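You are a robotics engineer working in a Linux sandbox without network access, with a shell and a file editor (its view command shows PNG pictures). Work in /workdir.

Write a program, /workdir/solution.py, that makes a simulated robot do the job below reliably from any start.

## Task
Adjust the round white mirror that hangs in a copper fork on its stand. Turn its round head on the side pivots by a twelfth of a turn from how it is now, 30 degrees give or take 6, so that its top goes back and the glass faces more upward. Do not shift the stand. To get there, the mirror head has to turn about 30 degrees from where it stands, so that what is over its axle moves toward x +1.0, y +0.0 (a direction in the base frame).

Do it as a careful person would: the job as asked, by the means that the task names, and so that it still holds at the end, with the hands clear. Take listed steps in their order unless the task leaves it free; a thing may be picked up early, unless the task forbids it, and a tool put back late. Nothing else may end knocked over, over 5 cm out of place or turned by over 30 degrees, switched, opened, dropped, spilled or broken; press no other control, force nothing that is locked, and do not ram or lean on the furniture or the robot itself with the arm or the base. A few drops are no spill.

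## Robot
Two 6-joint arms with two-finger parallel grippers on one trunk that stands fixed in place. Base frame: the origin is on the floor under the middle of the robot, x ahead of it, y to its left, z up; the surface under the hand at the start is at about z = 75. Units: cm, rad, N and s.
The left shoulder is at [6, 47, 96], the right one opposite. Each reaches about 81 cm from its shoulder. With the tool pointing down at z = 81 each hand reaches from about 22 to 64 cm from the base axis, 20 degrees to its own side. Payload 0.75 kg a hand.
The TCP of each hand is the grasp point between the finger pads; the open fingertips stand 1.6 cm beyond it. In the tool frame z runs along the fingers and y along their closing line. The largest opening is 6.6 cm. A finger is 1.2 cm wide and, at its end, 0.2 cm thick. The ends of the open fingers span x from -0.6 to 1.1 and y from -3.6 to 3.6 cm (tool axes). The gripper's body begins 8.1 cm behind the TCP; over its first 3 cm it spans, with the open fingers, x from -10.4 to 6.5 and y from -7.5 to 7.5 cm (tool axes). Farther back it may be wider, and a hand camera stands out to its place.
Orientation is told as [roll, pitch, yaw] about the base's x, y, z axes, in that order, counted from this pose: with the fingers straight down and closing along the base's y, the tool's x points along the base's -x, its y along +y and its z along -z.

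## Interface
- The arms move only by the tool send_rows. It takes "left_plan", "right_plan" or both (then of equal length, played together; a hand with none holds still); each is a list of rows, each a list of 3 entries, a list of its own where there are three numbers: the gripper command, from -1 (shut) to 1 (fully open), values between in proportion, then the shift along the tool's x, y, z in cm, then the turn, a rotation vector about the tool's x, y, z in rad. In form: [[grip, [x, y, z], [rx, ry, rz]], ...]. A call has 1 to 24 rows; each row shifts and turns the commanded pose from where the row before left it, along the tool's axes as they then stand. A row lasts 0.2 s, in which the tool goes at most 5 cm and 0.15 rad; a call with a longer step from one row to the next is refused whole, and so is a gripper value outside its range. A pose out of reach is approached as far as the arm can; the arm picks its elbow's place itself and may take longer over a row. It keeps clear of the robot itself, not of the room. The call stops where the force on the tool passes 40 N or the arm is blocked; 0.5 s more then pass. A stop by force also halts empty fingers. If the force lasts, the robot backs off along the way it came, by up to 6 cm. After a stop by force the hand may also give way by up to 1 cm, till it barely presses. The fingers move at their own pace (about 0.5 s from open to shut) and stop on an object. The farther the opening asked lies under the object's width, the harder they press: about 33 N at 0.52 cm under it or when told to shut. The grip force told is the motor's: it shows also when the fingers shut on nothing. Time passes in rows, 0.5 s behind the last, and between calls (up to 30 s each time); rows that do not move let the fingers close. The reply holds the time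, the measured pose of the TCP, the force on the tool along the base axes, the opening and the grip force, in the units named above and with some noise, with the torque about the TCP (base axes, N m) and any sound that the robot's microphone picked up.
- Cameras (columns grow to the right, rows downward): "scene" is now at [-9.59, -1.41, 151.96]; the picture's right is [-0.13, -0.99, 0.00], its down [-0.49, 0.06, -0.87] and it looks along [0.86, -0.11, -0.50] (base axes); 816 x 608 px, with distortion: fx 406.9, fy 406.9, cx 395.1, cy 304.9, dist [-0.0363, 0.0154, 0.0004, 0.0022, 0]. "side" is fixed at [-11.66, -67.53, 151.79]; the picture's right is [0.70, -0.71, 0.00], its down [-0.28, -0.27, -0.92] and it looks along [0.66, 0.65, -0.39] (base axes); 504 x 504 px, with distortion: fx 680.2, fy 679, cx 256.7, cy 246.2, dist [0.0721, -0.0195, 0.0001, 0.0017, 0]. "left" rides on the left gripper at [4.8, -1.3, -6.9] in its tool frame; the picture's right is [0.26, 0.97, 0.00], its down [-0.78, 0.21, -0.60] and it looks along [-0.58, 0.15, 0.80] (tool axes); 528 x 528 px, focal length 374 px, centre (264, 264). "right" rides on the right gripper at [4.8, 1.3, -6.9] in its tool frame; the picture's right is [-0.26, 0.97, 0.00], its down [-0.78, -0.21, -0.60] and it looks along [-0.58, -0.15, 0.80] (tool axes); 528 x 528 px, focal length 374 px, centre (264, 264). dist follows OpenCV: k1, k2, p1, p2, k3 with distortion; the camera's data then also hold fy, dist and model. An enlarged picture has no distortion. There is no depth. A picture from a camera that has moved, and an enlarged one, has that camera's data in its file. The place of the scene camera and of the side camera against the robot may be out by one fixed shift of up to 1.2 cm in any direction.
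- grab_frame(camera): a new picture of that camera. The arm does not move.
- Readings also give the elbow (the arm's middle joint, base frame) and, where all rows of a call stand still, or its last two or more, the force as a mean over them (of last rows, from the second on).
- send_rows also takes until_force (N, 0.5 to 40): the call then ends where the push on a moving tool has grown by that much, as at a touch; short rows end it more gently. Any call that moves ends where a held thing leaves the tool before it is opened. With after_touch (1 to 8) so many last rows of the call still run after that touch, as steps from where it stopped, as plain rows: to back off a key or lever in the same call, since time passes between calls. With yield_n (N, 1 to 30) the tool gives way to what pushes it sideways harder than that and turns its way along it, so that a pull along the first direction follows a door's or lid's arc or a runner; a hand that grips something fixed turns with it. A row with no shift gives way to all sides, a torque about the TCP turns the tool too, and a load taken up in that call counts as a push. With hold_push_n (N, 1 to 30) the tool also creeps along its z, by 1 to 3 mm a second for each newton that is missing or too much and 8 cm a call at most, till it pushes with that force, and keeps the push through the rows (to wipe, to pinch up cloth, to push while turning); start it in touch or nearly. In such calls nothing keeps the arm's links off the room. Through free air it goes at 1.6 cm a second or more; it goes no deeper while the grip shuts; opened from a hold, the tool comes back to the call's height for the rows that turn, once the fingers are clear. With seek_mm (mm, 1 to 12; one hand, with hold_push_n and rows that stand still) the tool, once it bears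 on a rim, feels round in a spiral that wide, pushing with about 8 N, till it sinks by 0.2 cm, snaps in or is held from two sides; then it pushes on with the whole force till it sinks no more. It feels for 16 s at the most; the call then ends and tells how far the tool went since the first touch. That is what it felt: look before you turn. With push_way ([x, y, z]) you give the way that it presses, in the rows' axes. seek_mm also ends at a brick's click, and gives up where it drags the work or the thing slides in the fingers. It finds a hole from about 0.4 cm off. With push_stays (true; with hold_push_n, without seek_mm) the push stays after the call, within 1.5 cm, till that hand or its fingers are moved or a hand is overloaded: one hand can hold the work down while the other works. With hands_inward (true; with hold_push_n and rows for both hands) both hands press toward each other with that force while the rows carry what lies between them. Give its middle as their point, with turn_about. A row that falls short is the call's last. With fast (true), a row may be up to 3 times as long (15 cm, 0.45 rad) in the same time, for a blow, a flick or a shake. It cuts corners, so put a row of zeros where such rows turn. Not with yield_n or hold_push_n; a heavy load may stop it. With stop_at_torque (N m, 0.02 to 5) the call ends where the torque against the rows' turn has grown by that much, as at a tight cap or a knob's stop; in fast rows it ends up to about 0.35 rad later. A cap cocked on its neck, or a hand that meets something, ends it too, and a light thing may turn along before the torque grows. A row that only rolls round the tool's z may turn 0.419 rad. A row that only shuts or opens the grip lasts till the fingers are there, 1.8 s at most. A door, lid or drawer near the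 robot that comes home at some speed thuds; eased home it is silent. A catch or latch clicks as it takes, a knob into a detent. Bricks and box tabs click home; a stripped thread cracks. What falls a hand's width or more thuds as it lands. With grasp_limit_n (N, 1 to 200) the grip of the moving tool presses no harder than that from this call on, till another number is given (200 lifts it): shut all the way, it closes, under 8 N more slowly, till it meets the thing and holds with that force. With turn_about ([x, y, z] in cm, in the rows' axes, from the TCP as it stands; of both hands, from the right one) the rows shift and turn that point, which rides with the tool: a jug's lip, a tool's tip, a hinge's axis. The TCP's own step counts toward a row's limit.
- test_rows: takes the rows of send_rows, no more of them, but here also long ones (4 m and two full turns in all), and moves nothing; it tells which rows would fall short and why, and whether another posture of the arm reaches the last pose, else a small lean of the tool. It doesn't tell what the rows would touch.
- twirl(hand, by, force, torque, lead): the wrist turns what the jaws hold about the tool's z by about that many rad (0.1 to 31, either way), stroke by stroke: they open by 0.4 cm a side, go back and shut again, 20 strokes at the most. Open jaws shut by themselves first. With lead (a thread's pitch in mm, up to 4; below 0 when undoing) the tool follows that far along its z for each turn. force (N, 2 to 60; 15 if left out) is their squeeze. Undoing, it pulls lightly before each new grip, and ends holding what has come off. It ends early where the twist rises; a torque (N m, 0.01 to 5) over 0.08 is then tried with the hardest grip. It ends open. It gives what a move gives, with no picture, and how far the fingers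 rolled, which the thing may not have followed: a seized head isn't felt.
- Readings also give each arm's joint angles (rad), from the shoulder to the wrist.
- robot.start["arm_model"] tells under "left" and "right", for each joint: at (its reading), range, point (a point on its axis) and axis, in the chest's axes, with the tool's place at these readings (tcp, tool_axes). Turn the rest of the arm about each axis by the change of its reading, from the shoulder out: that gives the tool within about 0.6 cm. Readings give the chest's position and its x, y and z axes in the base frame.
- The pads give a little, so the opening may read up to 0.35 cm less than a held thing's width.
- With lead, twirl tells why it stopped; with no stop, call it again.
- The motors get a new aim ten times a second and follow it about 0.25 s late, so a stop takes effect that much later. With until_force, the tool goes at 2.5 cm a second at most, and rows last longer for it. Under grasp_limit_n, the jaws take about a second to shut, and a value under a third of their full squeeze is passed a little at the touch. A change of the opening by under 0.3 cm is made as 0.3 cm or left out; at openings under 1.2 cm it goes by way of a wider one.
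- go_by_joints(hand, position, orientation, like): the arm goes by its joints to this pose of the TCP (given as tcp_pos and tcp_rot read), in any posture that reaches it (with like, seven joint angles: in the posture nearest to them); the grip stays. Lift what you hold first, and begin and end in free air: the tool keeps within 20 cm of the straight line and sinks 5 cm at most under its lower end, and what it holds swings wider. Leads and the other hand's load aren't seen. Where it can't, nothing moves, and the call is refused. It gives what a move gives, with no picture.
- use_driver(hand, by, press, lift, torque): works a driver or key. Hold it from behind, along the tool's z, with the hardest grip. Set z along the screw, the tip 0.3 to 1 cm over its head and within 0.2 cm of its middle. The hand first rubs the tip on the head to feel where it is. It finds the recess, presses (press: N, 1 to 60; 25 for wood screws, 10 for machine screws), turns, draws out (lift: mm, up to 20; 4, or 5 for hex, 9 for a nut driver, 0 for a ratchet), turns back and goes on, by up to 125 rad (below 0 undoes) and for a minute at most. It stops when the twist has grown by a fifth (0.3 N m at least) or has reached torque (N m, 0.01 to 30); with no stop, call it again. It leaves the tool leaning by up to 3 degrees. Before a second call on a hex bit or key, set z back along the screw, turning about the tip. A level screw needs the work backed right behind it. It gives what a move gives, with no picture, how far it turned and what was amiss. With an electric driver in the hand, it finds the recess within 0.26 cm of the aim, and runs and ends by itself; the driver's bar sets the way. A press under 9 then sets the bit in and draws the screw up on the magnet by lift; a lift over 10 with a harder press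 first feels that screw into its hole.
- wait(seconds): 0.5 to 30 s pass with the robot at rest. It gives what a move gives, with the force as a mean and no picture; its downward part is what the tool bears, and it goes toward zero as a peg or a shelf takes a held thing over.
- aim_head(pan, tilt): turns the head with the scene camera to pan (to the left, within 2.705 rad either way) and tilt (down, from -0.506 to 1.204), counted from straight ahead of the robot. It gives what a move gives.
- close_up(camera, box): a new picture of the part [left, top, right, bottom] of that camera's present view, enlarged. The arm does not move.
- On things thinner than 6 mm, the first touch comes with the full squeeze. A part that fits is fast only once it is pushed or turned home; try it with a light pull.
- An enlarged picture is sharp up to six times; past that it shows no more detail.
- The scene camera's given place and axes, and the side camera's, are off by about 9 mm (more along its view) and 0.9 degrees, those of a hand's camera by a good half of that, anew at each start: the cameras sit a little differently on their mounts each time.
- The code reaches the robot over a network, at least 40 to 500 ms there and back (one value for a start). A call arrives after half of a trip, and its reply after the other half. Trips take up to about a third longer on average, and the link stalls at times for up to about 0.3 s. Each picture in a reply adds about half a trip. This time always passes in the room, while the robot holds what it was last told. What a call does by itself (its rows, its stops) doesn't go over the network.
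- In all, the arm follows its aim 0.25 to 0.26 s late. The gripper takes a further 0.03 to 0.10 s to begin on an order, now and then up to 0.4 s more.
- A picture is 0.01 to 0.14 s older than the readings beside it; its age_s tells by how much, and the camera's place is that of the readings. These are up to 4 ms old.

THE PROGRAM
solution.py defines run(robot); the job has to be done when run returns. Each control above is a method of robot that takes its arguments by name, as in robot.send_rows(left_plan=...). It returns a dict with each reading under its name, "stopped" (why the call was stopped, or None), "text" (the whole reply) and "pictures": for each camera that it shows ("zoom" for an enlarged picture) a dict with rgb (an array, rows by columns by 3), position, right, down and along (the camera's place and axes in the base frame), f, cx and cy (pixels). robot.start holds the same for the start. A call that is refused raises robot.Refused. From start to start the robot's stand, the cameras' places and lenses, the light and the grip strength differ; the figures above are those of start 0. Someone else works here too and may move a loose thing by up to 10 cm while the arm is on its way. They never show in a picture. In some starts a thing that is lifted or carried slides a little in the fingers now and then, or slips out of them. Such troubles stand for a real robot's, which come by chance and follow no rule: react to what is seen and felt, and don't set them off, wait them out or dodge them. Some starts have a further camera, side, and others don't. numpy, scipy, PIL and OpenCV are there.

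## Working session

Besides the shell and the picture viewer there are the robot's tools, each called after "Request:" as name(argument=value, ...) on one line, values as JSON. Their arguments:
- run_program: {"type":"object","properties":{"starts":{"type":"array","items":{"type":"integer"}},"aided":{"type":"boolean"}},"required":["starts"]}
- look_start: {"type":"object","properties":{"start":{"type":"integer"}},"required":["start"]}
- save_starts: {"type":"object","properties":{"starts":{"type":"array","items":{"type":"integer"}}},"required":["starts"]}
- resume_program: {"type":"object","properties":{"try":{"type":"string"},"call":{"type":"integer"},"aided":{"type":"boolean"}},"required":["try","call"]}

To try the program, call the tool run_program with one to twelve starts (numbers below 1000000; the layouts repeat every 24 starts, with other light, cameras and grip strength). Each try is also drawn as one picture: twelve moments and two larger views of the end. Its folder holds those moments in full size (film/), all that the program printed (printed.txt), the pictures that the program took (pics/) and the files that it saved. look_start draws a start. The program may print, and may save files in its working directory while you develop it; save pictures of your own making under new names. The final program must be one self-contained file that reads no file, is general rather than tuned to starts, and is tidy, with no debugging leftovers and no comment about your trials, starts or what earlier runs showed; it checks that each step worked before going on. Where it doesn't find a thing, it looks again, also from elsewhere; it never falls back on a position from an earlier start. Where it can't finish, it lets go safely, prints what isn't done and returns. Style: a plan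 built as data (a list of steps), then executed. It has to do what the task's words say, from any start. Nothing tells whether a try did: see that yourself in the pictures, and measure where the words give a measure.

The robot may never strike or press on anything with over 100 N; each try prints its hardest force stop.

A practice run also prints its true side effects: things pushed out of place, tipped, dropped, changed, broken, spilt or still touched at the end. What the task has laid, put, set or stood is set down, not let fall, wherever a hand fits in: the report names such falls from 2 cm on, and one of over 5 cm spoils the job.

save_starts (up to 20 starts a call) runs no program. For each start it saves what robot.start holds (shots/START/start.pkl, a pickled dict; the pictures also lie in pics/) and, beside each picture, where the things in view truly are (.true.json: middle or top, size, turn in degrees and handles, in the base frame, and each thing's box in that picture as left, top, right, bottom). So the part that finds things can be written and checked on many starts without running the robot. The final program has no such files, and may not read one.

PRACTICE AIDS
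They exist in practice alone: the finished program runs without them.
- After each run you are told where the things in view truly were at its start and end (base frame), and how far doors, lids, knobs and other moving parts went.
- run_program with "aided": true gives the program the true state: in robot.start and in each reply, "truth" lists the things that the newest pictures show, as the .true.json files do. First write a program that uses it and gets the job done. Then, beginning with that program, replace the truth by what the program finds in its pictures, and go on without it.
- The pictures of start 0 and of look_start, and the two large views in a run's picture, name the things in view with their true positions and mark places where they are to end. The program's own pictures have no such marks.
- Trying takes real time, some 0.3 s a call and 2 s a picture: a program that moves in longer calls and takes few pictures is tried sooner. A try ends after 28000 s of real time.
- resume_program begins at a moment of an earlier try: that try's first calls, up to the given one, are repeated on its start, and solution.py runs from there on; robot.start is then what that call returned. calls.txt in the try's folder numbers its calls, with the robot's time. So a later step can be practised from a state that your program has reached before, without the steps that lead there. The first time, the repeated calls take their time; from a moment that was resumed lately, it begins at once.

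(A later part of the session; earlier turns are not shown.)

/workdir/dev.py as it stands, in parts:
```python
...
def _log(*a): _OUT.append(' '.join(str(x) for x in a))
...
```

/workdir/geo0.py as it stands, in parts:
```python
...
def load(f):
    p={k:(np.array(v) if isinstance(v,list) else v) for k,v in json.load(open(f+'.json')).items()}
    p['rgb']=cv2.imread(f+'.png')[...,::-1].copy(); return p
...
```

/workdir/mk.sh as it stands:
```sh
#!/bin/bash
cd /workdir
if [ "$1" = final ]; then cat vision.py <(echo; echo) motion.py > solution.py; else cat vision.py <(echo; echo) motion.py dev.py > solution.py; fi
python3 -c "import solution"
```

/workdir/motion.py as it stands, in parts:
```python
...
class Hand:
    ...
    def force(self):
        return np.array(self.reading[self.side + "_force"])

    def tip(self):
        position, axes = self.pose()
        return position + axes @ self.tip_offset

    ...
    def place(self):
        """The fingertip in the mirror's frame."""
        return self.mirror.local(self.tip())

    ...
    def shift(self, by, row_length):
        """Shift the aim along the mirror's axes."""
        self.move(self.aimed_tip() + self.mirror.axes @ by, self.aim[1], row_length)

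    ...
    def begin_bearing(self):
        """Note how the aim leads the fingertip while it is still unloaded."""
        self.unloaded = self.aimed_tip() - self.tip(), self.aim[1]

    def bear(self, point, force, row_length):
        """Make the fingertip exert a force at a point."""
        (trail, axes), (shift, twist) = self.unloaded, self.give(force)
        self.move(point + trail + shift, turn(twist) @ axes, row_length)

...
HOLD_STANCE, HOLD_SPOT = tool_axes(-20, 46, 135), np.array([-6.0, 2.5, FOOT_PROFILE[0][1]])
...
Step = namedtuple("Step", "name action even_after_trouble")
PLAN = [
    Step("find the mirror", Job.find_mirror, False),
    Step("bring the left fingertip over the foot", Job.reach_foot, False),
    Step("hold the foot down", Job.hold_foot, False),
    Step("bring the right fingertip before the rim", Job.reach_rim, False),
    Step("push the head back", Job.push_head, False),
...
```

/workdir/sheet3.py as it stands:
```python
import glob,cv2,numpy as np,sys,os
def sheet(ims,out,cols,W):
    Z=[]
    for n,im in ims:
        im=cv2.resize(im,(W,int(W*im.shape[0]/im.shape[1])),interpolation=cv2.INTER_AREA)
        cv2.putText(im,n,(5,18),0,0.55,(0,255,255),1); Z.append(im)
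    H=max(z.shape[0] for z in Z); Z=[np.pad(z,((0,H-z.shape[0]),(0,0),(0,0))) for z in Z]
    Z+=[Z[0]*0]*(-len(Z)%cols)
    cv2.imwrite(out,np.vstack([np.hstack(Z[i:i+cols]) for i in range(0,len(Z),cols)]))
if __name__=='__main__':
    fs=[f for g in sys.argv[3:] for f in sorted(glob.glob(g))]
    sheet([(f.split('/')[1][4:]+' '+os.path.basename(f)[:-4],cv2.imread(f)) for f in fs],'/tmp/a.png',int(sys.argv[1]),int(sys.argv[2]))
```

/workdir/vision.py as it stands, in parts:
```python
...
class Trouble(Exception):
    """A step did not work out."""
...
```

View /workdir/runs/020_start23451/film.png

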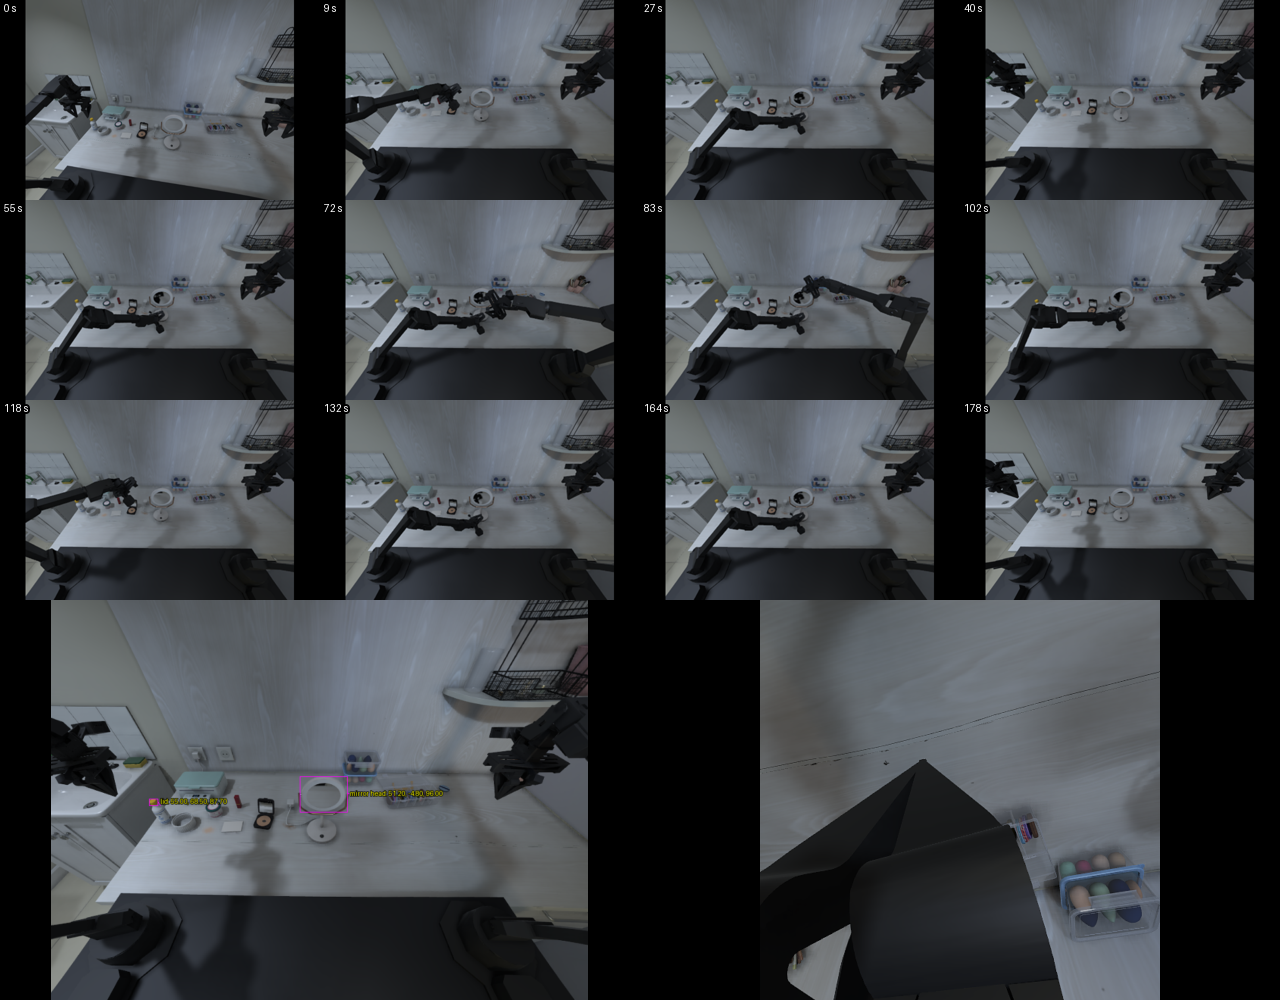

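```bash
cd /workdir && ls runs/020_start23451/pics | grep png; head -40 runs/021_start23451/log.txt | cut -c1-230; echo; head -30 runs/021_start800019/log.txt | cut -c1-230
```

```text
000_left.png
000_right.png
000_scene.png
000_side.png
002_scene.png
003_zoom.png
006_left.png
008_left.png
009_zoom.png
012_zoom.png
029_zoom.png
030_zoom.png
033_left.png
035_left.png
036_zoom.png
039_zoom.png
049_zoom.png
052_right.png
054_right.png
059_zoom.png
061_zoom.png
064_zoom.png
066_zoom.png
079_zoom.png
080_zoom.png
083_left.png
085_left.png
086_zoom.png
089_zoom.png
100_zoom.png
101_zoom.png
104_left.png
106_left.png
107_zoom.png
109_zoom.png
120_zoom.png
  ZOOM 292 0.68 ang -0.3 [50.57 -5.04 95.81] rot [ 0.2  0.  -0.6] | TRUE 0.0 [51.2, -5.0, 96.0]
l approa survey 8.8 tip [-5.42 17.4   6.62] lead [ 0.25 -0.18  0.28] [-1. -0. -0.] F [-10.  10.  -3.] TRUE 0.0 [51.2, -5.0, 96.0] yaw 0.0 tilt 0 
  LOOK left 179 0.62 ang -0.0 tip [-6.25 18.51  6.44] skew [ 3.8 -1.6 -1.6] off [-0.72 -0.1  -0.34]
l approa reach_f 12.4 tip [-10.58   4.81 -12.53] lead [ 0.   -0.65  0.57] [-1. -0. -0.] F [-6. 15.  3.] TRUE 0.0 [51.2, -5.0, 96.0] yaw 0.0 tilt 0 
  LOOK left 69 0.58 ang -0.0 tip [-10.38   4.78 -13.01] skew [ 3.3 -2.1 -1.9] off [-0.72 -0.1  -0.34]
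  ZOOM 246 0.68 ang -0.3 [50.6  -5.04 95.78] rot [ 0.2 -0.  -0.6] | TRUE 0.0 [51.2, -5.0, 96.0] yaw 0.0 tilt 0
l approa reach_f 15.7 tip [ -6.74   3.19 -17.16] lead [ 0.08 -0.45  0.39] [-1. -0. -0.] F [-9. 15.  5.] TRUE 0.0 [51.2, -5.0, 96.0] yaw 0.0 tilt 0 
  ZOOM 250 0.71 ang -0.5 [50.66 -5.05 95.75] rot [ 0.1  0.1 -0.6] | TRUE 0.0 [51.2, -5.0, 96.0] yaw 0.0 tilt 0
l shift settle 17.9 tip [ -6.01   2.47 -18.8 ] lead [ 0.09 -0.42  0.39] [-1. -0. -0.] F [-10.  16.   6.] TRUE 0.0 [51.2, -5.0, 96.0] yaw 0.0 tilt 0 
l shift hold_fo 19.5 tip [ -5.93   2.41 -19.57] lead [-0.08 -0.22  0.07] [-1.  0. -0.] F [-2.  2.  4.] TRUE 0.0 [51.2, -5.0, 96.0] yaw 0.0 tilt 0 
l bear _b 21.6 tip [ -5.87   2.35 -19.58] lead [-0.63  0.57 -1.78] [1. 2. 1.] F [ 1. -2. 11.] TRUE 0.0 [51.2, -5.0, 96.0] yaw 0.0 tilt 0 
l bear _b 23.6 tip [ -5.84   2.33 -19.61] lead [-1.14  1.34 -3.6 ] [2. 3. 1.] F [ 5. -6. 19.] TRUE 0.0 [51.2, -5.0, 96.0] yaw 0.0 tilt 0 
l bear _b 25.7 tip [ -5.82   2.33 -19.61] lead [-1.65  2.07 -5.46] [4. 4. 1.] F [-6. 14. 29.] TRUE 0.0 [51.2, -5.0, 96.0] yaw 0.0 tilt 0 
l bear _b 27.0 tip [ -5.81   2.33 -19.61] lead [-1.86  2.37 -6.2 ] [4. 5. 1.] F [-7. 18. 35.] TRUE 0.0 [51.2, -5.0, 96.0] yaw 0.0 tilt 0 
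  ZOOM 254 0.70 ang -0.5 [50.67 -5.05 95.75] rot [ 0.2  0.2 -0.6] | TRUE 0.0 [51.2, -5.0, 96.0] yaw 0.0 tilt 0
r approa survey 31.4 tip [-18.93   0.24  10.65] lead [0.08 0.25 0.35] [ 1. -0.  0.] F [ -6. -13.  -5.] Fl [-6. 13. 36.] TRUE 0.0 [51.2, -5.0, 96.0] yaw 0.0 tilt 0 
  LOOK right 233 0.67 ang -1.2 tip [-20.19   0.59  10.59] skew [-0.8  0.   0.5] off [-0.54 -1.2   0.14]
r approa reach_r 34.7 tip [-6.37 -0.13  9.15] lead [0.22 0.12 0.33] [1. 0. 0.] F [-14. -13.  -6.] Fl [-4. 10. 36.] TRUE 0.0 [51.2, -5.0, 96.0] yaw 0.0 tilt 0 
  LOOK right 168 0.62 ang -0.2 tip [-5.86 -0.59  9.26] skew [-1.1  0.3  0.4] off [-0.54 -1.2   0.14]
r shift settle 37.2 tip [-3.09 -0.12  7.33] lead [0.28 0.24 0.58] [ 1. -0.  0.] F [-14. -11.  -3.] Fl [-5. 10. 36.] TRUE 0.0 [51.2, -5.0, 96.0] yaw 0.0 tilt 0 
r shift settle 38.5 tip [-1.66  0.1   7.76] lead [0.21 0.14 0.42] [ 1. -0.  0.] F [-16. -12.  -6.] Fl [-5.  9. 36.] TRUE 0.0 [51.2, -5.0, 96.0] yaw 0.0 tilt 0 
r bear _b 39.9 tip [-1.07 -0.02  7.87] lead [ 0.25 -0.14  0.18] [ 1. -0. -0.] F [-5. -4.  4.] Fl [-5.  8. 36.] TRUE 0.0 [51.2, -5.0, 96.0] yaw 0.0 tilt 0 
  force 3.9 r 7.94
  ZOOM 229 0.71 ang -0.6 [50.65 -5.06 95.74] rot [ 0.2  0.1 -0.6] | TRUE 0.0 [51.2, -5.0, 96.0] yaw 0.0 tilt 0
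r bear _b 42.2 tip [-1.05  0.23  7.38] lead [ 0.87 -0.48  0.53] [ 1. -1. -1.] F [-19. -12.  -5.] Fl [-4.  7. 36.] TRUE 0.0 [51.2, -5.0, 96.0] yaw 0.0 tilt 0 
  force 4.5 r 7.46
  ZOOM 208 0.69 ang -0.2 [50.66 -5.05 95.75] rot [ 0.1  0.1 -0.7] | TRUE 0.1 [51.2, -5.0, 96.0] yaw 0.0 tilt 0
r bear _b 44.4 tip [-1.02  0.3   7.59] lead [ 1.41 -0.89  0.68] [ 1. -1. -1.] F [-25. -12.  -6.] Fl [-3.  6. 35.] TRUE 0.1 [51.2, -5.0, 96.0] yaw 0.0 tilt 0 
  force 8.7 r 7.66
  ZOOM 225 0.70 ang -0.4 [50.67 -5.06 95.73] rot [ 0.2  0.1 -0.6] | TRUE 0.1 [51.2, -5.0, 96.0] yaw 0.0 tilt 0
r bear _b 46.7 tip [-0.64  0.47  7.86] lead [ 1.62 -1.38  0.58] [ 1. -1. -2.] F [-26. -14.  -5.] Fl [-2.  5. 34.] TRUE 2.6 [51.2, -5.0, 96.0] yaw 0.0 tilt 0 
  force 12.4 r 7.89
  ZOOM 206 0.69 ang 2.4 [50.67 -5.04 95.76] rot [ 0.1  0.1 -0.8] | TRUE 2.9 [51.2, -5.0, 96.0] yaw 0.0 tilt 0
r bear _b 48.9 tip [-0.17  0.22  7.75] lead [ 1.77 -1.35  0.45] [ 1. -1. -2.] F [-24.  -9.  -2.] Fl [-1.  4. 34.] TRUE 6.2 [51.2, -5.0, 96.0] yaw 0.0 tilt 0 
  force 14.3 r 7.75
  ZOOM 197 0.70 ang 6.0 [50.69 -5.05 95.74] rot [ 0.1  0.2 -0.7] | TRUE 6.2 [51.2, -5.0, 96.0] yaw 0.0 tilt 0
r bear _b 51.2 tip [0.73 0.03 7.88] lead [ 1.46 -1.33  0.05] [ 0. -1. -2.] F [-27. -11.  -4.] Fl [ 3. -4. 34.] TRUE 12.2 [51.2, -5.0, 96.0] yaw 0.0 tilt 0 
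  force 16.0 r 7.91
  ZOOM 192 0.70 ang 12.6 [50.67 -5.05 95.73] rot [ 0.1  0.  -0.5] | TRUE 12.4 [51.2, -5.0, 96.0] yaw 0.0 tilt 0
r bear _b 53.6 tip [1.12 0.14 7.38] lead [ 1.55 -1.39 -0.16] [ 0. -0. -2.] F [-26. -13.  -3.] Fl [ 2. -3. 34.] TRUE 16.0 [51.2, -5.0, 96.0] yaw 0.0 tilt 0 

  ZOOM 294 0.69 ang -0.2 [53.13 -5.45 94.48] rot [-0.   0.7 -1. ] | TRUE 0.0 [51.2, -5.0, 96.0]
l approa survey 9.3 tip [-5.53 17.33  6.76] lead [ 0.22 -0.07  0.08] [-1. -0. -0.] F [-12.   9.  -3.] TRUE 0.0 [51.2, -5.0, 96.0] yaw 0.0 tilt 0 
  LOOK left 123 0.56 ang -0.8 tip [-3.22 17.77  5.46] skew [ 3.2 -1.8 -0.4] off [-0.28  0.18  0.59]
l approa reach_f 13.1 tip [-10.68   4.72 -12.4 ] lead [ 0.11 -0.55  0.45] [-1. -0.  0.] F [-6. 15.  3.] TRUE 0.0 [51.2, -5.0, 96.0] yaw 0.0 tilt 0 
  LOOK left 67 0.60 ang -0.8 tip [-11.03   5.02 -12.95] skew [ 2.9 -2.5 -0.8] off [-0.28  0.18  0.59]
  ZOOM 264 0.72 ang -0.2 [53.17 -5.45 94.45] rot [-0.   0.6 -1. ] | TRUE 0.0 [51.2, -5.0, 96.0] yaw 0.0 tilt 0
l approa reach_f 17.1 tip [ -6.81   3.2  -17.09] lead [ 0.15 -0.46  0.32] [-1. -0. -0.] F [-9. 14.  6.] TRUE 0.0 [51.2, -5.0, 96.0] yaw 0.0 tilt 0 
  ZOOM 255 0.72 ang -0.4 [53.23 -5.47 94.4 ] rot [ 0.   0.7 -1. ] | TRUE 0.0 [51.2, -5.0, 96.0] yaw 0.0 tilt 0
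l shift settle 19.5 tip [ -6.04   2.46 -18.83] lead [ 0.19 -0.42  0.35] [-1.  0. -0.] F [-9. 15.  7.] TRUE 0.0 [51.2, -5.0, 96.0] yaw 0.0 tilt 0 
l shift hold_fo 21.1 tip [ -5.98   2.39 -19.49] lead [ 0.07 -0.21 -0.04] [-1.  0. -0.] F [-4.  4.  6.] TRUE 0.0 [51.2, -5.0, 96.0] yaw 0.0 tilt 0 
l bear _b 23.5 tip [ -5.88   2.28 -19.5 ] lead [-0.54  0.66 -1.94] [1. 2. 1.] F [-1. -0. 15.] TRUE 0.0 [51.2, -5.0, 96.0] yaw 0.0 tilt 0 
l bear _b 25.9 tip [ -5.87   2.29 -19.49] lead [-1.06  1.43 -3.88] [3. 3. 1.] F [-4.  7. 22.] TRUE 0.0 [51.2, -5.0, 96.0] yaw 0.0 tilt 0 
l bear _b 28.3 tip [ -5.85   2.29 -19.5 ] lead [-1.58  2.2  -5.78] [4. 4. 2.] F [-5.  8. 31.] TRUE 0.0 [51.2, -5.0, 96.0] yaw 0.0 tilt 0 
l bear _b 29.5 tip [ -5.85   2.29 -19.51] lead [-1.71  2.39 -6.25] [4. 5. 2.] F [-7. 10. 34.] TRUE 0.0 [51.2, -5.0, 96.0] yaw 0.0 tilt 0 
  ZOOM 262 0.72 ang -0.5 [53.27 -5.5  94.4 ] rot [-0.   0.8 -1. ] | TRUE 0.0 [51.2, -5.0, 96.0] yaw 0.0 tilt 0
r approa survey 34.2 tip [-18.79  -0.18  10.51] lead [0.16 0.55 0.62] [ 1. -0.  0.] F [ -7. -13.  -4.] Fl [-6. 10. 37.] TRUE 0.0 [51.2, -5.0, 96.0] yaw 0.0 tilt 0 
  LOOK right 245 0.69 ang -0.8 tip [-17.25   0.02   9.31] skew [-0.9  0.1  0.7] off [-0.14 -0.08  0.82]
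r approa reach_r 37.4 tip [-6.39 -0.03  9.27] lead [0.28 0.02 0.24] [1. 0. 0.] F [-14. -12.  -5.] Fl [-7.  8. 36.] TRUE 0.0 [51.2, -5.0, 96.0] yaw 0.0 tilt 0 
  LOOK right 167 0.63 ang -0.2 tip [-6.02 -0.45  9.26] skew [-1.1  0.3  0.7] off [-0.14 -0.08  0.82]
r shift settle 40.2 tip [-3.05 -0.19  7.33] lead [0.31 0.21 0.49] [ 1. -0.  0.] F [-14. -10.  -3.] Fl [-6.  8. 35.] TRUE 0.0 [51.2, -5.0, 96.0] yaw 0.0 tilt 0 
r shift settle 41.6 tip [-1.65  0.05  7.7 ] lead [0.24 0.17 0.39] [1. 0. 0.] F [-16. -12.  -6.] Fl [-6.  8. 36.] TRUE 0.0 [51.2, -5.0, 96.0] yaw 0.0 tilt 0 
r bear _b 43.2 tip [-1.11 -0.1   7.78] lead [ 0.32 -0.05  0.25] [ 1. -0.  0.] F [-8. -5.  1.] Fl [-6.  7. 36.] TRUE 0.0 [51.2, -5.0, 96.0] yaw 0.0 tilt 0 
  force 3.9 r 7.86
  ZOOM 239 0.71 ang -0.5 [53.27 -5.51 94.4 ] rot [-0.   0.7 -1. ] | TRUE 0.0 [51.2, -5.0, 96.0] yaw 0.0 tilt 0
r bear _b 45.7 tip [-1.08  0.16  7.41] lead [ 0.92 -0.4   0.55] [ 1. -1. -1.] F [-22. -13.  -5.] Fl [-5.  6. 34.] TRUE 0.0 [51.2, -5.0, 96.0] yaw 0.0 tilt 0 
  force 4.7 r 7.49
  ZOOM 209 0.70 ang -0.2 [53.27 -5.5  94.42] rot [-0.1  0.8 -1.1] | TRUE 0.0 [51.2, -5.0, 96.0] yaw 0.0 tilt 0
r bear _b 48.2 tip [-1.05  0.23  7.55] lead [ 1.45 -0.83  0.72] [ 1. -1. -1.] F [-18.  -8.  -2.] Fl [-3.  6. 34.] TRUE 0.3 [51.3, -5.0, 96.0] yaw 0.0 tilt 0 
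  force 8.6 r 7.63
  ZOOM 210 0.70 ang 0.1 [53.27 -5.49 94.42] rot [-0.1  0.8 -1.1] | TRUE 0.3 [51.3, -5.0, 96.0] yaw 0.0 tilt 0
```

```bash
cd /workdir && P=runs/020_start23451/pics && python3 sheet3.py 4 330 $P/006_left.png $P/008_left.png $P/012_zoom.png $P/049_zoom.png $P/059_zoom.png $P/064_zoom.png $P/066_zoom.png $P/079_zoom.png $P/083_left.png $P/085_left.png $P/089_zoom.png $P/109_zoom.png; for n in 006 008 033 035 083 085 104 106; do python3 -c "
import json;d=json.load(open('$P/${n}_left.json'));print('$n',{k:d[k] for k in d if k in ('position','along','right')})"; done; sed -n 40,80p runs/021_start23451/log.txt | cut -c1-200
```

```text
006 {'position': [43.19, 17.65, 110.58], 'right': [0.4051, -0.703, 0.5845], 'along': [0.1351, -0.5863, -0.7988]}
008 {'position': [38.68, 3.72, 91.92], 'right': [0.3697, -0.749, 0.5497], 'along': [0.1428, -0.5389, -0.8302]}
033 {'position': [43.33, 17.96, 111.24], 'right': [0.3585, -0.7396, 0.5696], 'along': [0.1422, -0.5597, -0.8163]}
035 {'position': [38.94, 3.79, 92.9], 'right': [0.361, -0.7408, 0.5664], 'along': [0.1408, -0.5572, -0.8184]}
083 {'position': [42.04, 19.18, 116.01], 'right': [0.2947, -0.6795, 0.6719], 'along': [0.2032, -0.6425, -0.7388]}
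085 {'position': [38.92, 3.59, 98.95], 'right': [0.3082, -0.6835, 0.6617], 'along': [0.2053, -0.6314, -0.7478]}
104 {'position': [42.06, 19.16, 116.1], 'right': [0.2959, -0.68, 0.6707], 'along': [0.2117, -0.638, -0.7403]}
106 {'position': [39.01, 3.69, 98.86], 'right': [0.3043, -0.6826, 0.6646], 'along': [0.2028, -0.6352, -0.7452]}
r bear _b 53.6 tip [1.12 0.14 7.38] lead [ 1.55 -1.39 -0.16] [ 0. -0. -2.] F [-26. -13.  -3.] Fl [ 2. -3. 34.] TRUE 16.0 [51.2, -5.0, 96.0] yaw 0.0 tilt 0 
  force 14.7 r 7.47
  ZOOM 234 0.74 ang 16.1 [50.71 -5.06 95.73] rot [ 0.1  0.1 -0.4] | TRUE 16.2 [51.2, -5.0, 96.0] yaw 0.0 tilt 0
r bear _b 55.6 tip [1.68 0.05 7.24] lead [ 1.52 -1.43 -0.26] [-0. -0. -1.] F [-27. -11.  -2.] Fl [ 2. -3. 34.] TRUE 20.6 [51.2, -5.0, 96.0] yaw 0.0 tilt 0 
  force 15.7 r 7.43
  ZOOM 225 0.74 ang 20.4 [50.7  -5.06 95.73] rot [ 0.1  0.  -0.3] | TRUE 20.6 [51.2, -5.0, 96.0] yaw 0.0 tilt 0
r bear _b 57.6 tip [2.19 0.11 7.03] lead [ 1.48 -1.51 -0.41] [-0. -0. -2.] F [-27. -10.  -1.] Fl [ 1. -3. 33.] TRUE 25.0 [51.2, -5.0, 96.0] yaw 0.0 tilt 0 
  force 15.6 r 7.36
  ZOOM 224 0.75 ang 24.7 [50.69 -5.07 95.73] rot [ 0.1  0.  -0.3] | TRUE 25.0 [51.2, -5.0, 96.0] yaw 0.0 tilt 0
r bear _b 59.5 tip [2.69 0.11 6.85] lead [ 1.45 -1.5  -0.55] [-0.  0. -2.] F [-26. -11.   0.] Fl [ 2. -1. 34.] TRUE 29.0 [51.2, -5.0, 96.0] yaw 0.0 tilt 0 
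  force 15.2 r 7.36
  ZOOM 222 0.75 ang 28.5 [50.69 -5.06 95.74] rot [ 0.1  0.1 -0.2] | TRUE 29.0 [51.2, -5.0, 96.0] yaw 0.0 tilt 0
r bear _b 61.9 tip [2.68 0.18 6.88] lead [0.21 0.06 0.4 ] [ 1. -1. -0.] F [-19. -13.  -4.] Fl [ 0.  0. 35.] TRUE 29.3 [51.3, -5.0, 96.0] yaw 0.0 tilt 0 
  force 0.0 r 7.38
r shift leave_r 63.8 tip [ 0.4  -0.57  9.11] lead [-0.5  -0.18  2.17] [ 2. -1.  0.] F [17. 13.  2.] Fl [-0. -0. 35.] TRUE 29.3 [51.3, -5.0, 96.0] yaw 0.0 tilt 0 
r shift leave_r 65.6 tip [-4.57 -8.28 14.08] lead [-0.54 -0.47  1.2 ] [ 1. -1. -0.] F [13. 11.  4.] Fl [ 1.  0. 34.] TRUE 29.3 [51.3, -5.0, 96.0] yaw 0.0 tilt 0 
r go_hom leave_r 68.9 tip [-19.67 -42.26  18.73] lead [-0.5  -0.27  0.71] [-0. -1.  0.] F [ 6.  1. -3.] Fl [ 0. -0. 34.] TRUE 29.3 [51.3, -5.0, 96.0] yaw 0.0 tilt 0 
l bear _b 72.5 tip [ -5.81   2.28 -19.59] lead [-0.08 -0.17  0.05] [-0.  0. -0.] F [ 1. -4.  6.] TRUE 29.3 [51.3, -5.0, 96.0] yaw 0.0 tilt 0 
l shift leave_f 74.0 tip [ -5.91   2.41 -19.57] lead [ 0.02 -0.3   1.64] [-1. -0.  0.] F [  8. -13.  -5.] TRUE 29.3 [51.3, -5.0, 96.0] yaw 0.0 tilt 0 
l shift leave_f 75.5 tip [ -6.14   2.82 -19.16] lead [ 0.25 -0.72  2.8 ] [-2. -1. -0.] F [ 10. -16. -10.] TRUE 29.3 [51.3, -5.0, 96.0] yaw 0.0 tilt 0 
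l shift leave_f 76.8 tip [ -6.15   2.79 -18.06] lead [ 0.25 -0.69  2.87] [-2. -1. -0.] F [  8. -15. -10.] TRUE 29.3 [51.3, -5.0, 96.0] yaw 0.0 tilt 0 
l shift leave_f 78.6 tip [ -8.43   3.59 -13.38] lead [-0.07 -0.54  2.57] [-2. -1. -0.] F [  8. -17.  -7.] TRUE 29.3 [51.3, -5.0, 96.0] yaw 0.0 tilt 0 
l shift leave_f 80.3 tip [-16.08   5.89  -1.28] lead [-0.25  0.01  2.11] [-2. -0. -0.] F [  6. -16.  -3.] TRUE 29.3 [51.3, -5.0, 96.0] yaw 0.0 tilt 0 
l go_hom leave_f 85.7 tip [-20.05  52.8   17.94] lead [0.12 0.3  0.1 ] [-0.  0.  1.] F [ -8.  -2. -10.] TRUE 29.3 [51.3, -5.0, 96.0] yaw 0.0 tilt 0 
  ZOOM 286 0.73 ang 29.2 [50.68 -5.05 95.74] rot [ 0.2  0.1 -0.2] | TRUE 29.3 [51.3, -5.0, 96.0] yaw 0.0 tilt 0
```

View /tmp/a.png

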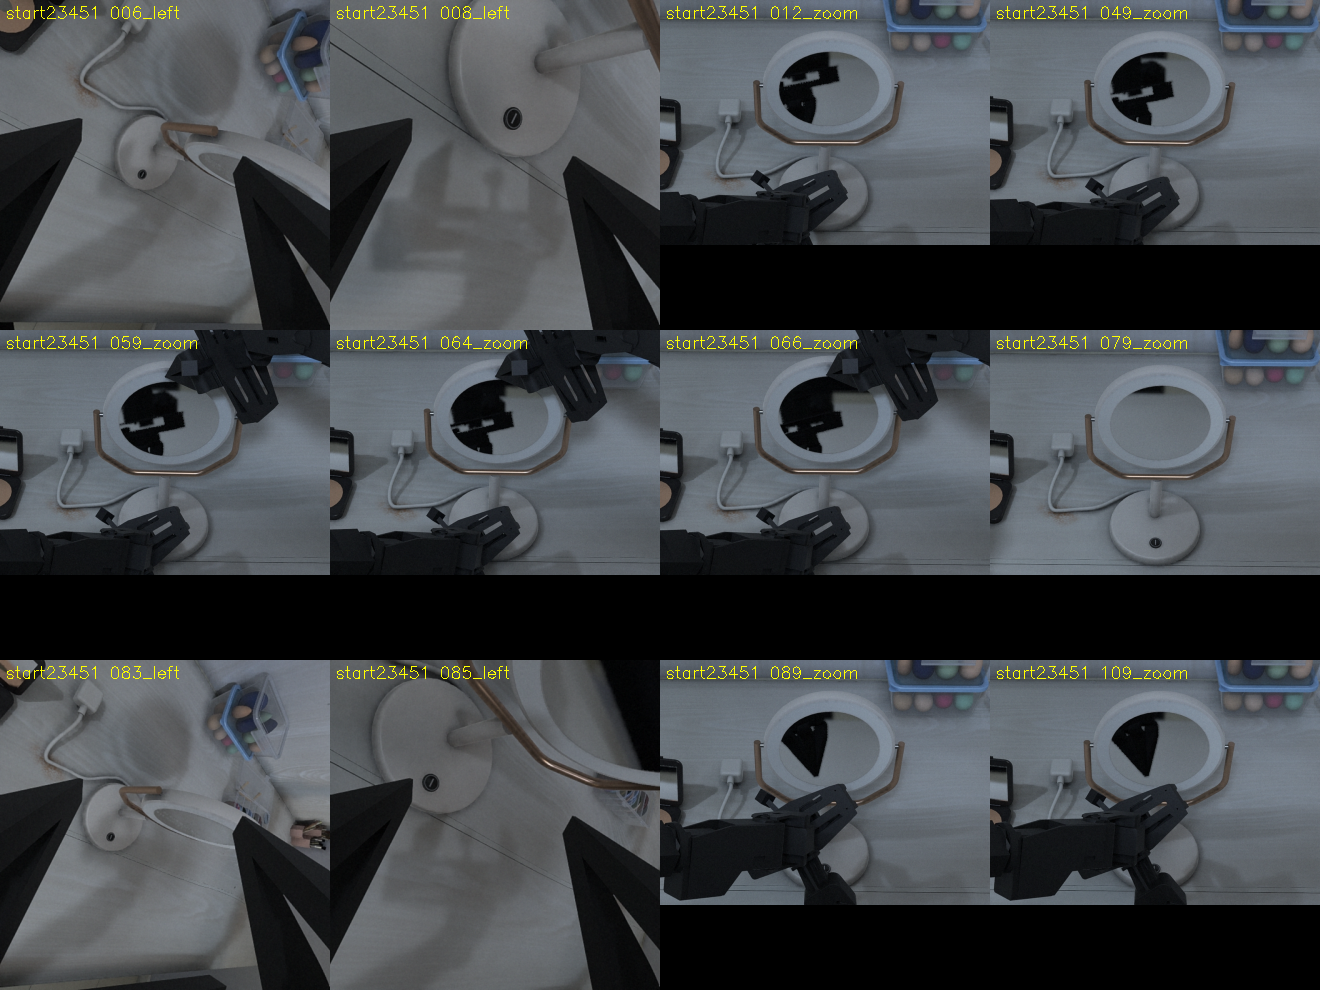

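```bash
cd /workdir && cat > solution.py <<'E'
def run(robot):
    s = robot.start
    print(s["stopped"], {k: s[k] for k in s if k.startswith("left_") and k != "left_elbow"})
    print(s["text"][:900])
E
```

```text
(no output)
```

Request:
resume_program(try="020_start23451", call=38)

```text
start 23451: the program ran to its end; ended at 67 s after 0 calls; force stops 1, the hardest at 40 N; side effects: mirror is still touched; picture: runs/022_start23451/film.png
truly, at the start (base frame, cm): mirror head middle [51.2, -5.0, 96.0], turned to 0.0 degrees (shut 0.0, open 50.0); lid middle [55.0, 68.5, 87.7], turned -78.0 degrees
truly, at the end (base frame, cm): mirror head middle [51.1, -4.9, 96.0], turned to 0.0 degrees (shut 0.0, open 50.0); lighted mirror middle [49.9, -4.9, 85.8], turned -91.0 degrees; lighted mirror cord middle [55.9, 5.6, 76.2]; lighted mirror plug middle [65.0, 10.0, 77.1], turned -90.0 degrees; powder compact middle [55.0, 22.0, 75.6], turned -98.0 degrees; powder compact lid middle [60.6, 21.2, 79.9], turned to 110.0 degrees (shut 0.0, open 125.0); swatch tile middle [52.0, 36.0, 75.3], turned -86.0 degrees; lipstick middle [65.0, 36.0, 78.3], turned -89.0 degrees; lipstick cap middle [65.0, 36.0, 80.1], turned -89.0 degrees; stained powder puff middle [68.1, -39.3, 77.9]
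truly, parts that move: mirror head turns from 0 (shut) to 50 (open) degrees: 0 at the start, 0 to 0 on the way, 0 at the end; powder compact lid turns from 0 (shut) to 125 (open) degrees: 110 at the start, 110 to 110 on the way, 110 at the end; mirror light button slides from 0 (shut) to 2 (open) mm: -0 at the start, -0 to -0 on the way, -0 at the end
None {'left_tcp_pos': [44.41, -2.81, 78.2], 'left_tcp_rot': [0.567, 0.567, -2.604], 'left_force': [-7.7, 13.3, 36.2], 'left_torque': [-0.04, -0.27, -0.07], 'left_width': 0.0, 'left_gripper_force': 25.8, 'left_joint angles': [1.063, 0.908, 0.0, 1.283, -1.04, 0.576, -0.915]}
time: 67.4
left_tcp_pos: [44.41, -2.81, 78.2]
left_tcp_rot: [0.567, 0.567, -2.604]
left_force: [-7.7, 13.3, 36.2]
left_torque: [-0.04, -0.27, -0.07]
left_width: 0.0
left_gripper_force: 25.8
left_joint angles: [1.063, 0.908, 0.0, 1.283, -1.04, 0.576, -0.915]
left_elbow: [19.3, 23.11, 109.8]
right_tcp_pos: [29.98, -47.03, 115.81]
right_tcp_rot: [0.0, 0.01, -0.004]
right_force: [-0.2, 0.2, -0.2]
right_torque: [0.0, -0.01, -0.01]
right_width: 6.59
right_gripper_force: 0.1
right_joint angles: [0.0, -0.335, 0.0, 1.585, 0.0, 1.904, 0.002]
right_elbow: [1.8, -47.0, 126.29]
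left joints allow a turn about the tool's z of: [2.094, -4.014]
chest position: [-0.05, 0.01, 96.0]
chest axes: [[1.0, 0.0, 0.0005], [0.0, 1.0, -0.0001], [-0.0005, 0.0001, 1.0]]
head pan, tilt: [0.0, 0.749]
stops so far: 1, the hardest at 40 N
```

Request:
resume_program(try="020_start23451", call=40)

```text
start 23451: the program ran to its end; ended at 72 s after 0 calls; force stops 0; side effects: none; picture: runs/023_start23451/film.png
truly, at the start (base frame, cm): mirror head middle [51.2, -5.0, 96.0], turned to 0.0 degrees (shut 0.0, open 50.0); lid middle [55.0, 68.5, 87.7], turned -78.0 degrees
truly, at the end (base frame, cm): mirror head middle [51.1, -4.8, 96.0], turned to 0.0 degrees (shut 0.0, open 50.0); mirror light button middle [45.9, -4.6, 76.8], slid to -0.0 (shut 0.0, open 0.2); lighted mirror middle [49.9, -4.8, 85.8], turned -91.0 degrees; lighted mirror cord middle [55.9, 5.6, 76.2]; lighted mirror plug middle [65.0, 10.0, 77.1], turned -90.0 degrees; powder compact middle [55.0, 22.0, 75.6], turned -98.0 degrees; powder compact lid middle [60.6, 21.2, 79.9], turned to 110.0 degrees (shut 0.0, open 125.0); swatch tile middle [52.0, 36.0, 75.3], turned -86.0 degrees; lipstick middle [65.0, 36.0, 78.3], turned -89.0 degrees; lipstick cap middle [65.0, 36.0, 80.1], turned -89.0 degrees; stained powder puff middle [68.1, -39.3, 77.9]; powder puff middle [68.2, -40.5, 77.8]; teardrop makeup sponge middle [85.7, -20.8, 77.6]
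truly, parts that move: mirror head turns from 0 (shut) to 50 (open) degrees: 0 at the start, 0 to 0 on the way, 0 at the end; mirror light button slides from 0 (shut) to 2 (open) mm: -0 at the start, -0 to -0 on the way, -0 at the end; powder compact lid turns from 0 (shut) to 125 (open) degrees: 110 at the start, 110 to 110 on the way, 110 at the end
None {'left_tcp_pos': [44.4, -2.99, 78.38], 'left_tcp_rot': [0.576, 0.567, -2.6], 'left_force': [2.8, -4.7, 0.1], 'left_torque': [-0.06, 0.08, -0.06], 'left_width': 0.0, 'left_gripper_force': 0.0, 'left_joint angles': [1.065, 0.906, 0.0, 1.281, -1.049, 0.572, -0.906]}
time: 72.4
left_tcp_pos: [44.4, -2.99, 78.38]
left_tcp_rot: [0.576, 0.567, -2.6]
left_force: [2.8, -4.7, 0.1]
left_torque: [-0.06, 0.08, -0.06]
left_width: 0.0
left_gripper_force: 0.0
left_joint angles: [1.065, 0.906, 0.0, 1.281, -1.049, 0.572, -0.906]
left_elbow: [19.2, 23.11, 109.8]
right_tcp_pos: [30.96, -5.31, 107.38]
right_tcp_rot: [0.855, -0.003, -0.724]
right_force: [-5.4, -13.1, -4.4]
right_torque: [-0.27, 0.2, -0.14]
right_width: 6.59
right_gripper_force: 0.1
right_joint angles: [1.114, -0.051, 0.0, 1.813, -0.379, 0.574, 2.066]
right_elbow: [7.98, -43.02, 126.3]
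right joints allow a turn about the tool's z of: [0.873, -5.061]
chest position: [-0.0, -0.0, 96.0]
chest axes: [[1.0, 0.0, 0.0], [0.0, 1.0, 0.0], [0.0, 0.0, 1.0]]
head pan, tilt: [0.0, 0.749]
stops so far: 1, the hardest at 40 N
```

```bash
cd /workdir && cp motion.py motion_v1b.py && sed -n 1,60p vision.py && cat > exp_hold.py <<'E'


def _hold(self):
    hand = self.holder
    hand.shift(HOLD_SPOT + [-0.1, 0.1, -0.4] - hand.place(), 0.3)
    hand.begin_bearing()
    point, press = hand.tip(), np.zeros(3)
    for i in range(14):
        missing = 30 * Z - hand.force()
        press += np.clip(missing * [0.3, 0.3, 0.4], -5, 5)
        hand.bear(point, -press, 0.3)
        _log('   press', press, 'q', hand.reading['left_joint angles'], 'F', hand.force())
    for i in range(4):
        hand.reading = self.robot.wait(seconds=3)
        _log('   wait q', hand.reading['left_joint angles'], 'F', hand.force())
    raise Trouble('experiment')
PLAN[2] = Step("hold", _hold, False)
ATTEMPTS = 1
E
./mk.sh && cat exp_hold.py >> solution.py
```

```text
"""Tilt the head of a stand mirror back by 30 degrees without shifting its stand.

The stand is light and the pivots are stiff, so the left fingertip holds the foot down while the
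right fingertip pushes the top of the rim back. An outline model of the mirror, fitted to the
pictures, places both hands and measures the head's angle. Units: cm, rad, N.
"""
from collections import namedtuple

import cv2
import numpy as np
from scipy.optimize import least_squares
from scipy.spatial.transform import Rotation

# The mirror, in its own frame: origin between the pivots, x to the back, y to the left, z up.
PIVOT_HEIGHT = 21.0
HEAD_PROFILE = [(8.14, 1.01), (8.56, 0.56), (8.43, -0.64)]   # (radius, toward the front)
FACE, GLASS_RADIUS, RING_RADIUS = 1.0, 6.5, 8.12
FORK = [(0, 9.44, 0.5), (0, 9.44, -7.3), (0, 4.83, -10.89),
        (0, -4.83, -10.89), (0, -9.44, -7.3), (0, -9.44, 0.5)]
FORK_RADIUS = 0.4
POST, POST_RADIUS = [(0, 0, -11.4), (0, 0, -19.4)], 0.75
FOOT_CENTRE = np.array([-1.2, 0, 0])
FOOT_PROFILE = [(6.25, -19.49), (6.63, -19.65), (6.8, -20.04), (6.8, -20.98)]   # (radius, z)
BUTTON, BUTTON_RADIUS = np.array([-5.2, 0, -19.2]), 0.81
MIDDLE = np.array([0, 0, -7.0])

# How an edge shows in a picture.
STEP, VALLEY, COPPER, DARK = range(4)

X, Y, Z = np.eye(3)


class Trouble(Exception):
    """A step did not work out."""


def require(condition, otherwise):
    if not condition:
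        raise Trouble(otherwise)


def turn(vector):
    return Rotation.from_rotvec(vector).as_matrix()


def rotvec(matrix):
    return Rotation.from_matrix(matrix).as_rotvec()


def unit(v):
    return v / np.linalg.norm(v, axis=-1, keepdims=True)


class Mirror(namedtuple("Mirror", "axes origin angle")):
    """Where the stand is, and how far the head is tilted back in it."""

    def point(self, local):
        return self.origin + np.asarray(local) @ self.axes.T

    def local(self, point):
```

Request:
run_program(starts=[23451,1,2], aided=true)

```text
start 23451: the program ran to its end; ended at 68 s after 38 calls; force stops 0; side effects: none; picture: runs/024_start23451/film.png
truly, at the start (base frame, cm): mirror head middle [51.2, -5.0, 96.0], turned to 0.0 degrees (shut 0.0, open 50.0); lid middle [55.0, 68.5, 87.7], turned -78.0 degrees
truly, at the end (base frame, cm): mirror head middle [51.2, -5.0, 96.0], turned to 0.0 degrees (shut 0.0, open 50.0); lid middle [55.0, 68.5, 87.7], turned -78.0 degrees
truly, parts that move: mirror head turns from 0 (shut) to 50 (open) degrees: 0 at the start, 0 to 0 on the way, 0 at the end; powder compact lid turns from 0 (shut) to 125 (open) degrees: 110 at the start, 110 to 110 on the way, 110 at the end; mirror light button slides from 0 (shut) to 2 (open) mm: -0 at the start, -0 to -0 on the way, -0 at the end
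Could not hold: experiment.
Not done: the head has turned back by 0.2 degrees, and the stand is 0.1 cm from where it was.

start 1: the program ran to its end; ended at 69 s after 38 calls; force stops 0; side effects: none; picture: runs/024_start1/film.png
truly, at the start (base frame, cm): mirror head middle [46.2, -10.0, 96.0], turned to 0.0 degrees (shut 0.0, open 50.0); lid middle [50.0, 63.5, 87.7], turned -78.0 degrees; rinsing dish middle [47.5, 53.0, 77.3], turned -90.0 degrees; micellar water bottle middle [50.0, 63.5, 81.6], turned -78.0 degrees; lid middle [55.5, 41.5, 79.8], turned -70.0 degrees
truly, at the end (base frame, cm): mirror head middle [46.2, -10.0, 96.0], turned to 0.0 degrees (shut 0.0, open 50.0); lid middle [50.0, 63.5, 87.7], turned -78.0 degrees; rinsing dish middle [47.5, 53.0, 77.3], turned -90.0 degrees; micellar water bottle middle [50.0, 63.5, 81.6], turned -78.0 degrees; lid middle [55.5, 41.5, 79.8], turned -70.0 degrees
truly, parts that move: mirror head turns from 0 (shut) to 50 (open) degrees: 0 at the start, 0 to 0 on the way, 0 at the end; powder compact lid turns from 0 (shut) to 125 (open) degrees: 110 at the start, 110 to 110 on the way, 110 at the end; mirror light button slides from 0 (shut) to 2 (open) mm: -0 at the start, -0 to -0 on the way, -0 at the end
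Could not hold: experiment.
Not done: the head has turned back by 0.2 degrees, and the stand is 0.1 cm from where it was.

start 2: the program ran to its end; ended at 76 s after 38 calls; force stops 0; side effects: none; picture: runs/024_start2/film.png
truly, at the start (base frame, cm): mirror head middle [46.2, -5.0, 96.0], turned to 0.0 degrees (shut 0.0, open 50.0); lid middle [50.0, 68.5, 87.7], turned -78.0 degrees; lid middle [55.5, 46.5, 79.8], turned -70.0 degrees; rinsing dish middle [47.5, 58.0, 77.3], turned -90.0 degrees
truly, at the end (base frame, cm): mirror head middle [46.2, -5.0, 96.0], turned to 0.0 degrees (shut 0.0, open 50.0); lid middle [50.0, 68.5, 87.7], turned -78.0 degrees; lid middle [55.5, 46.5, 79.8], turned -70.0 degrees; rinsing dish middle [47.5, 58.0, 77.3], turned -90.0 degrees
truly, parts that move: mirror head turns from 0 (shut) to 50 (open) degrees: 0 at the start, 0 to 0 on the way, 0 at the end; powder compact lid turns from 0 (shut) to 125 (open) degrees: 110 at the start, 110 to 110 on the way, 110 at the end; mirror light button slides from 0 (shut) to 2 (open) mm: -0 at the start, -0 to -0 on the way, -0 at the end
Could not hold: experiment.
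Not done: the head has turned back by 0.1 degrees, and the stand is 0.0 cm from where it was.
```

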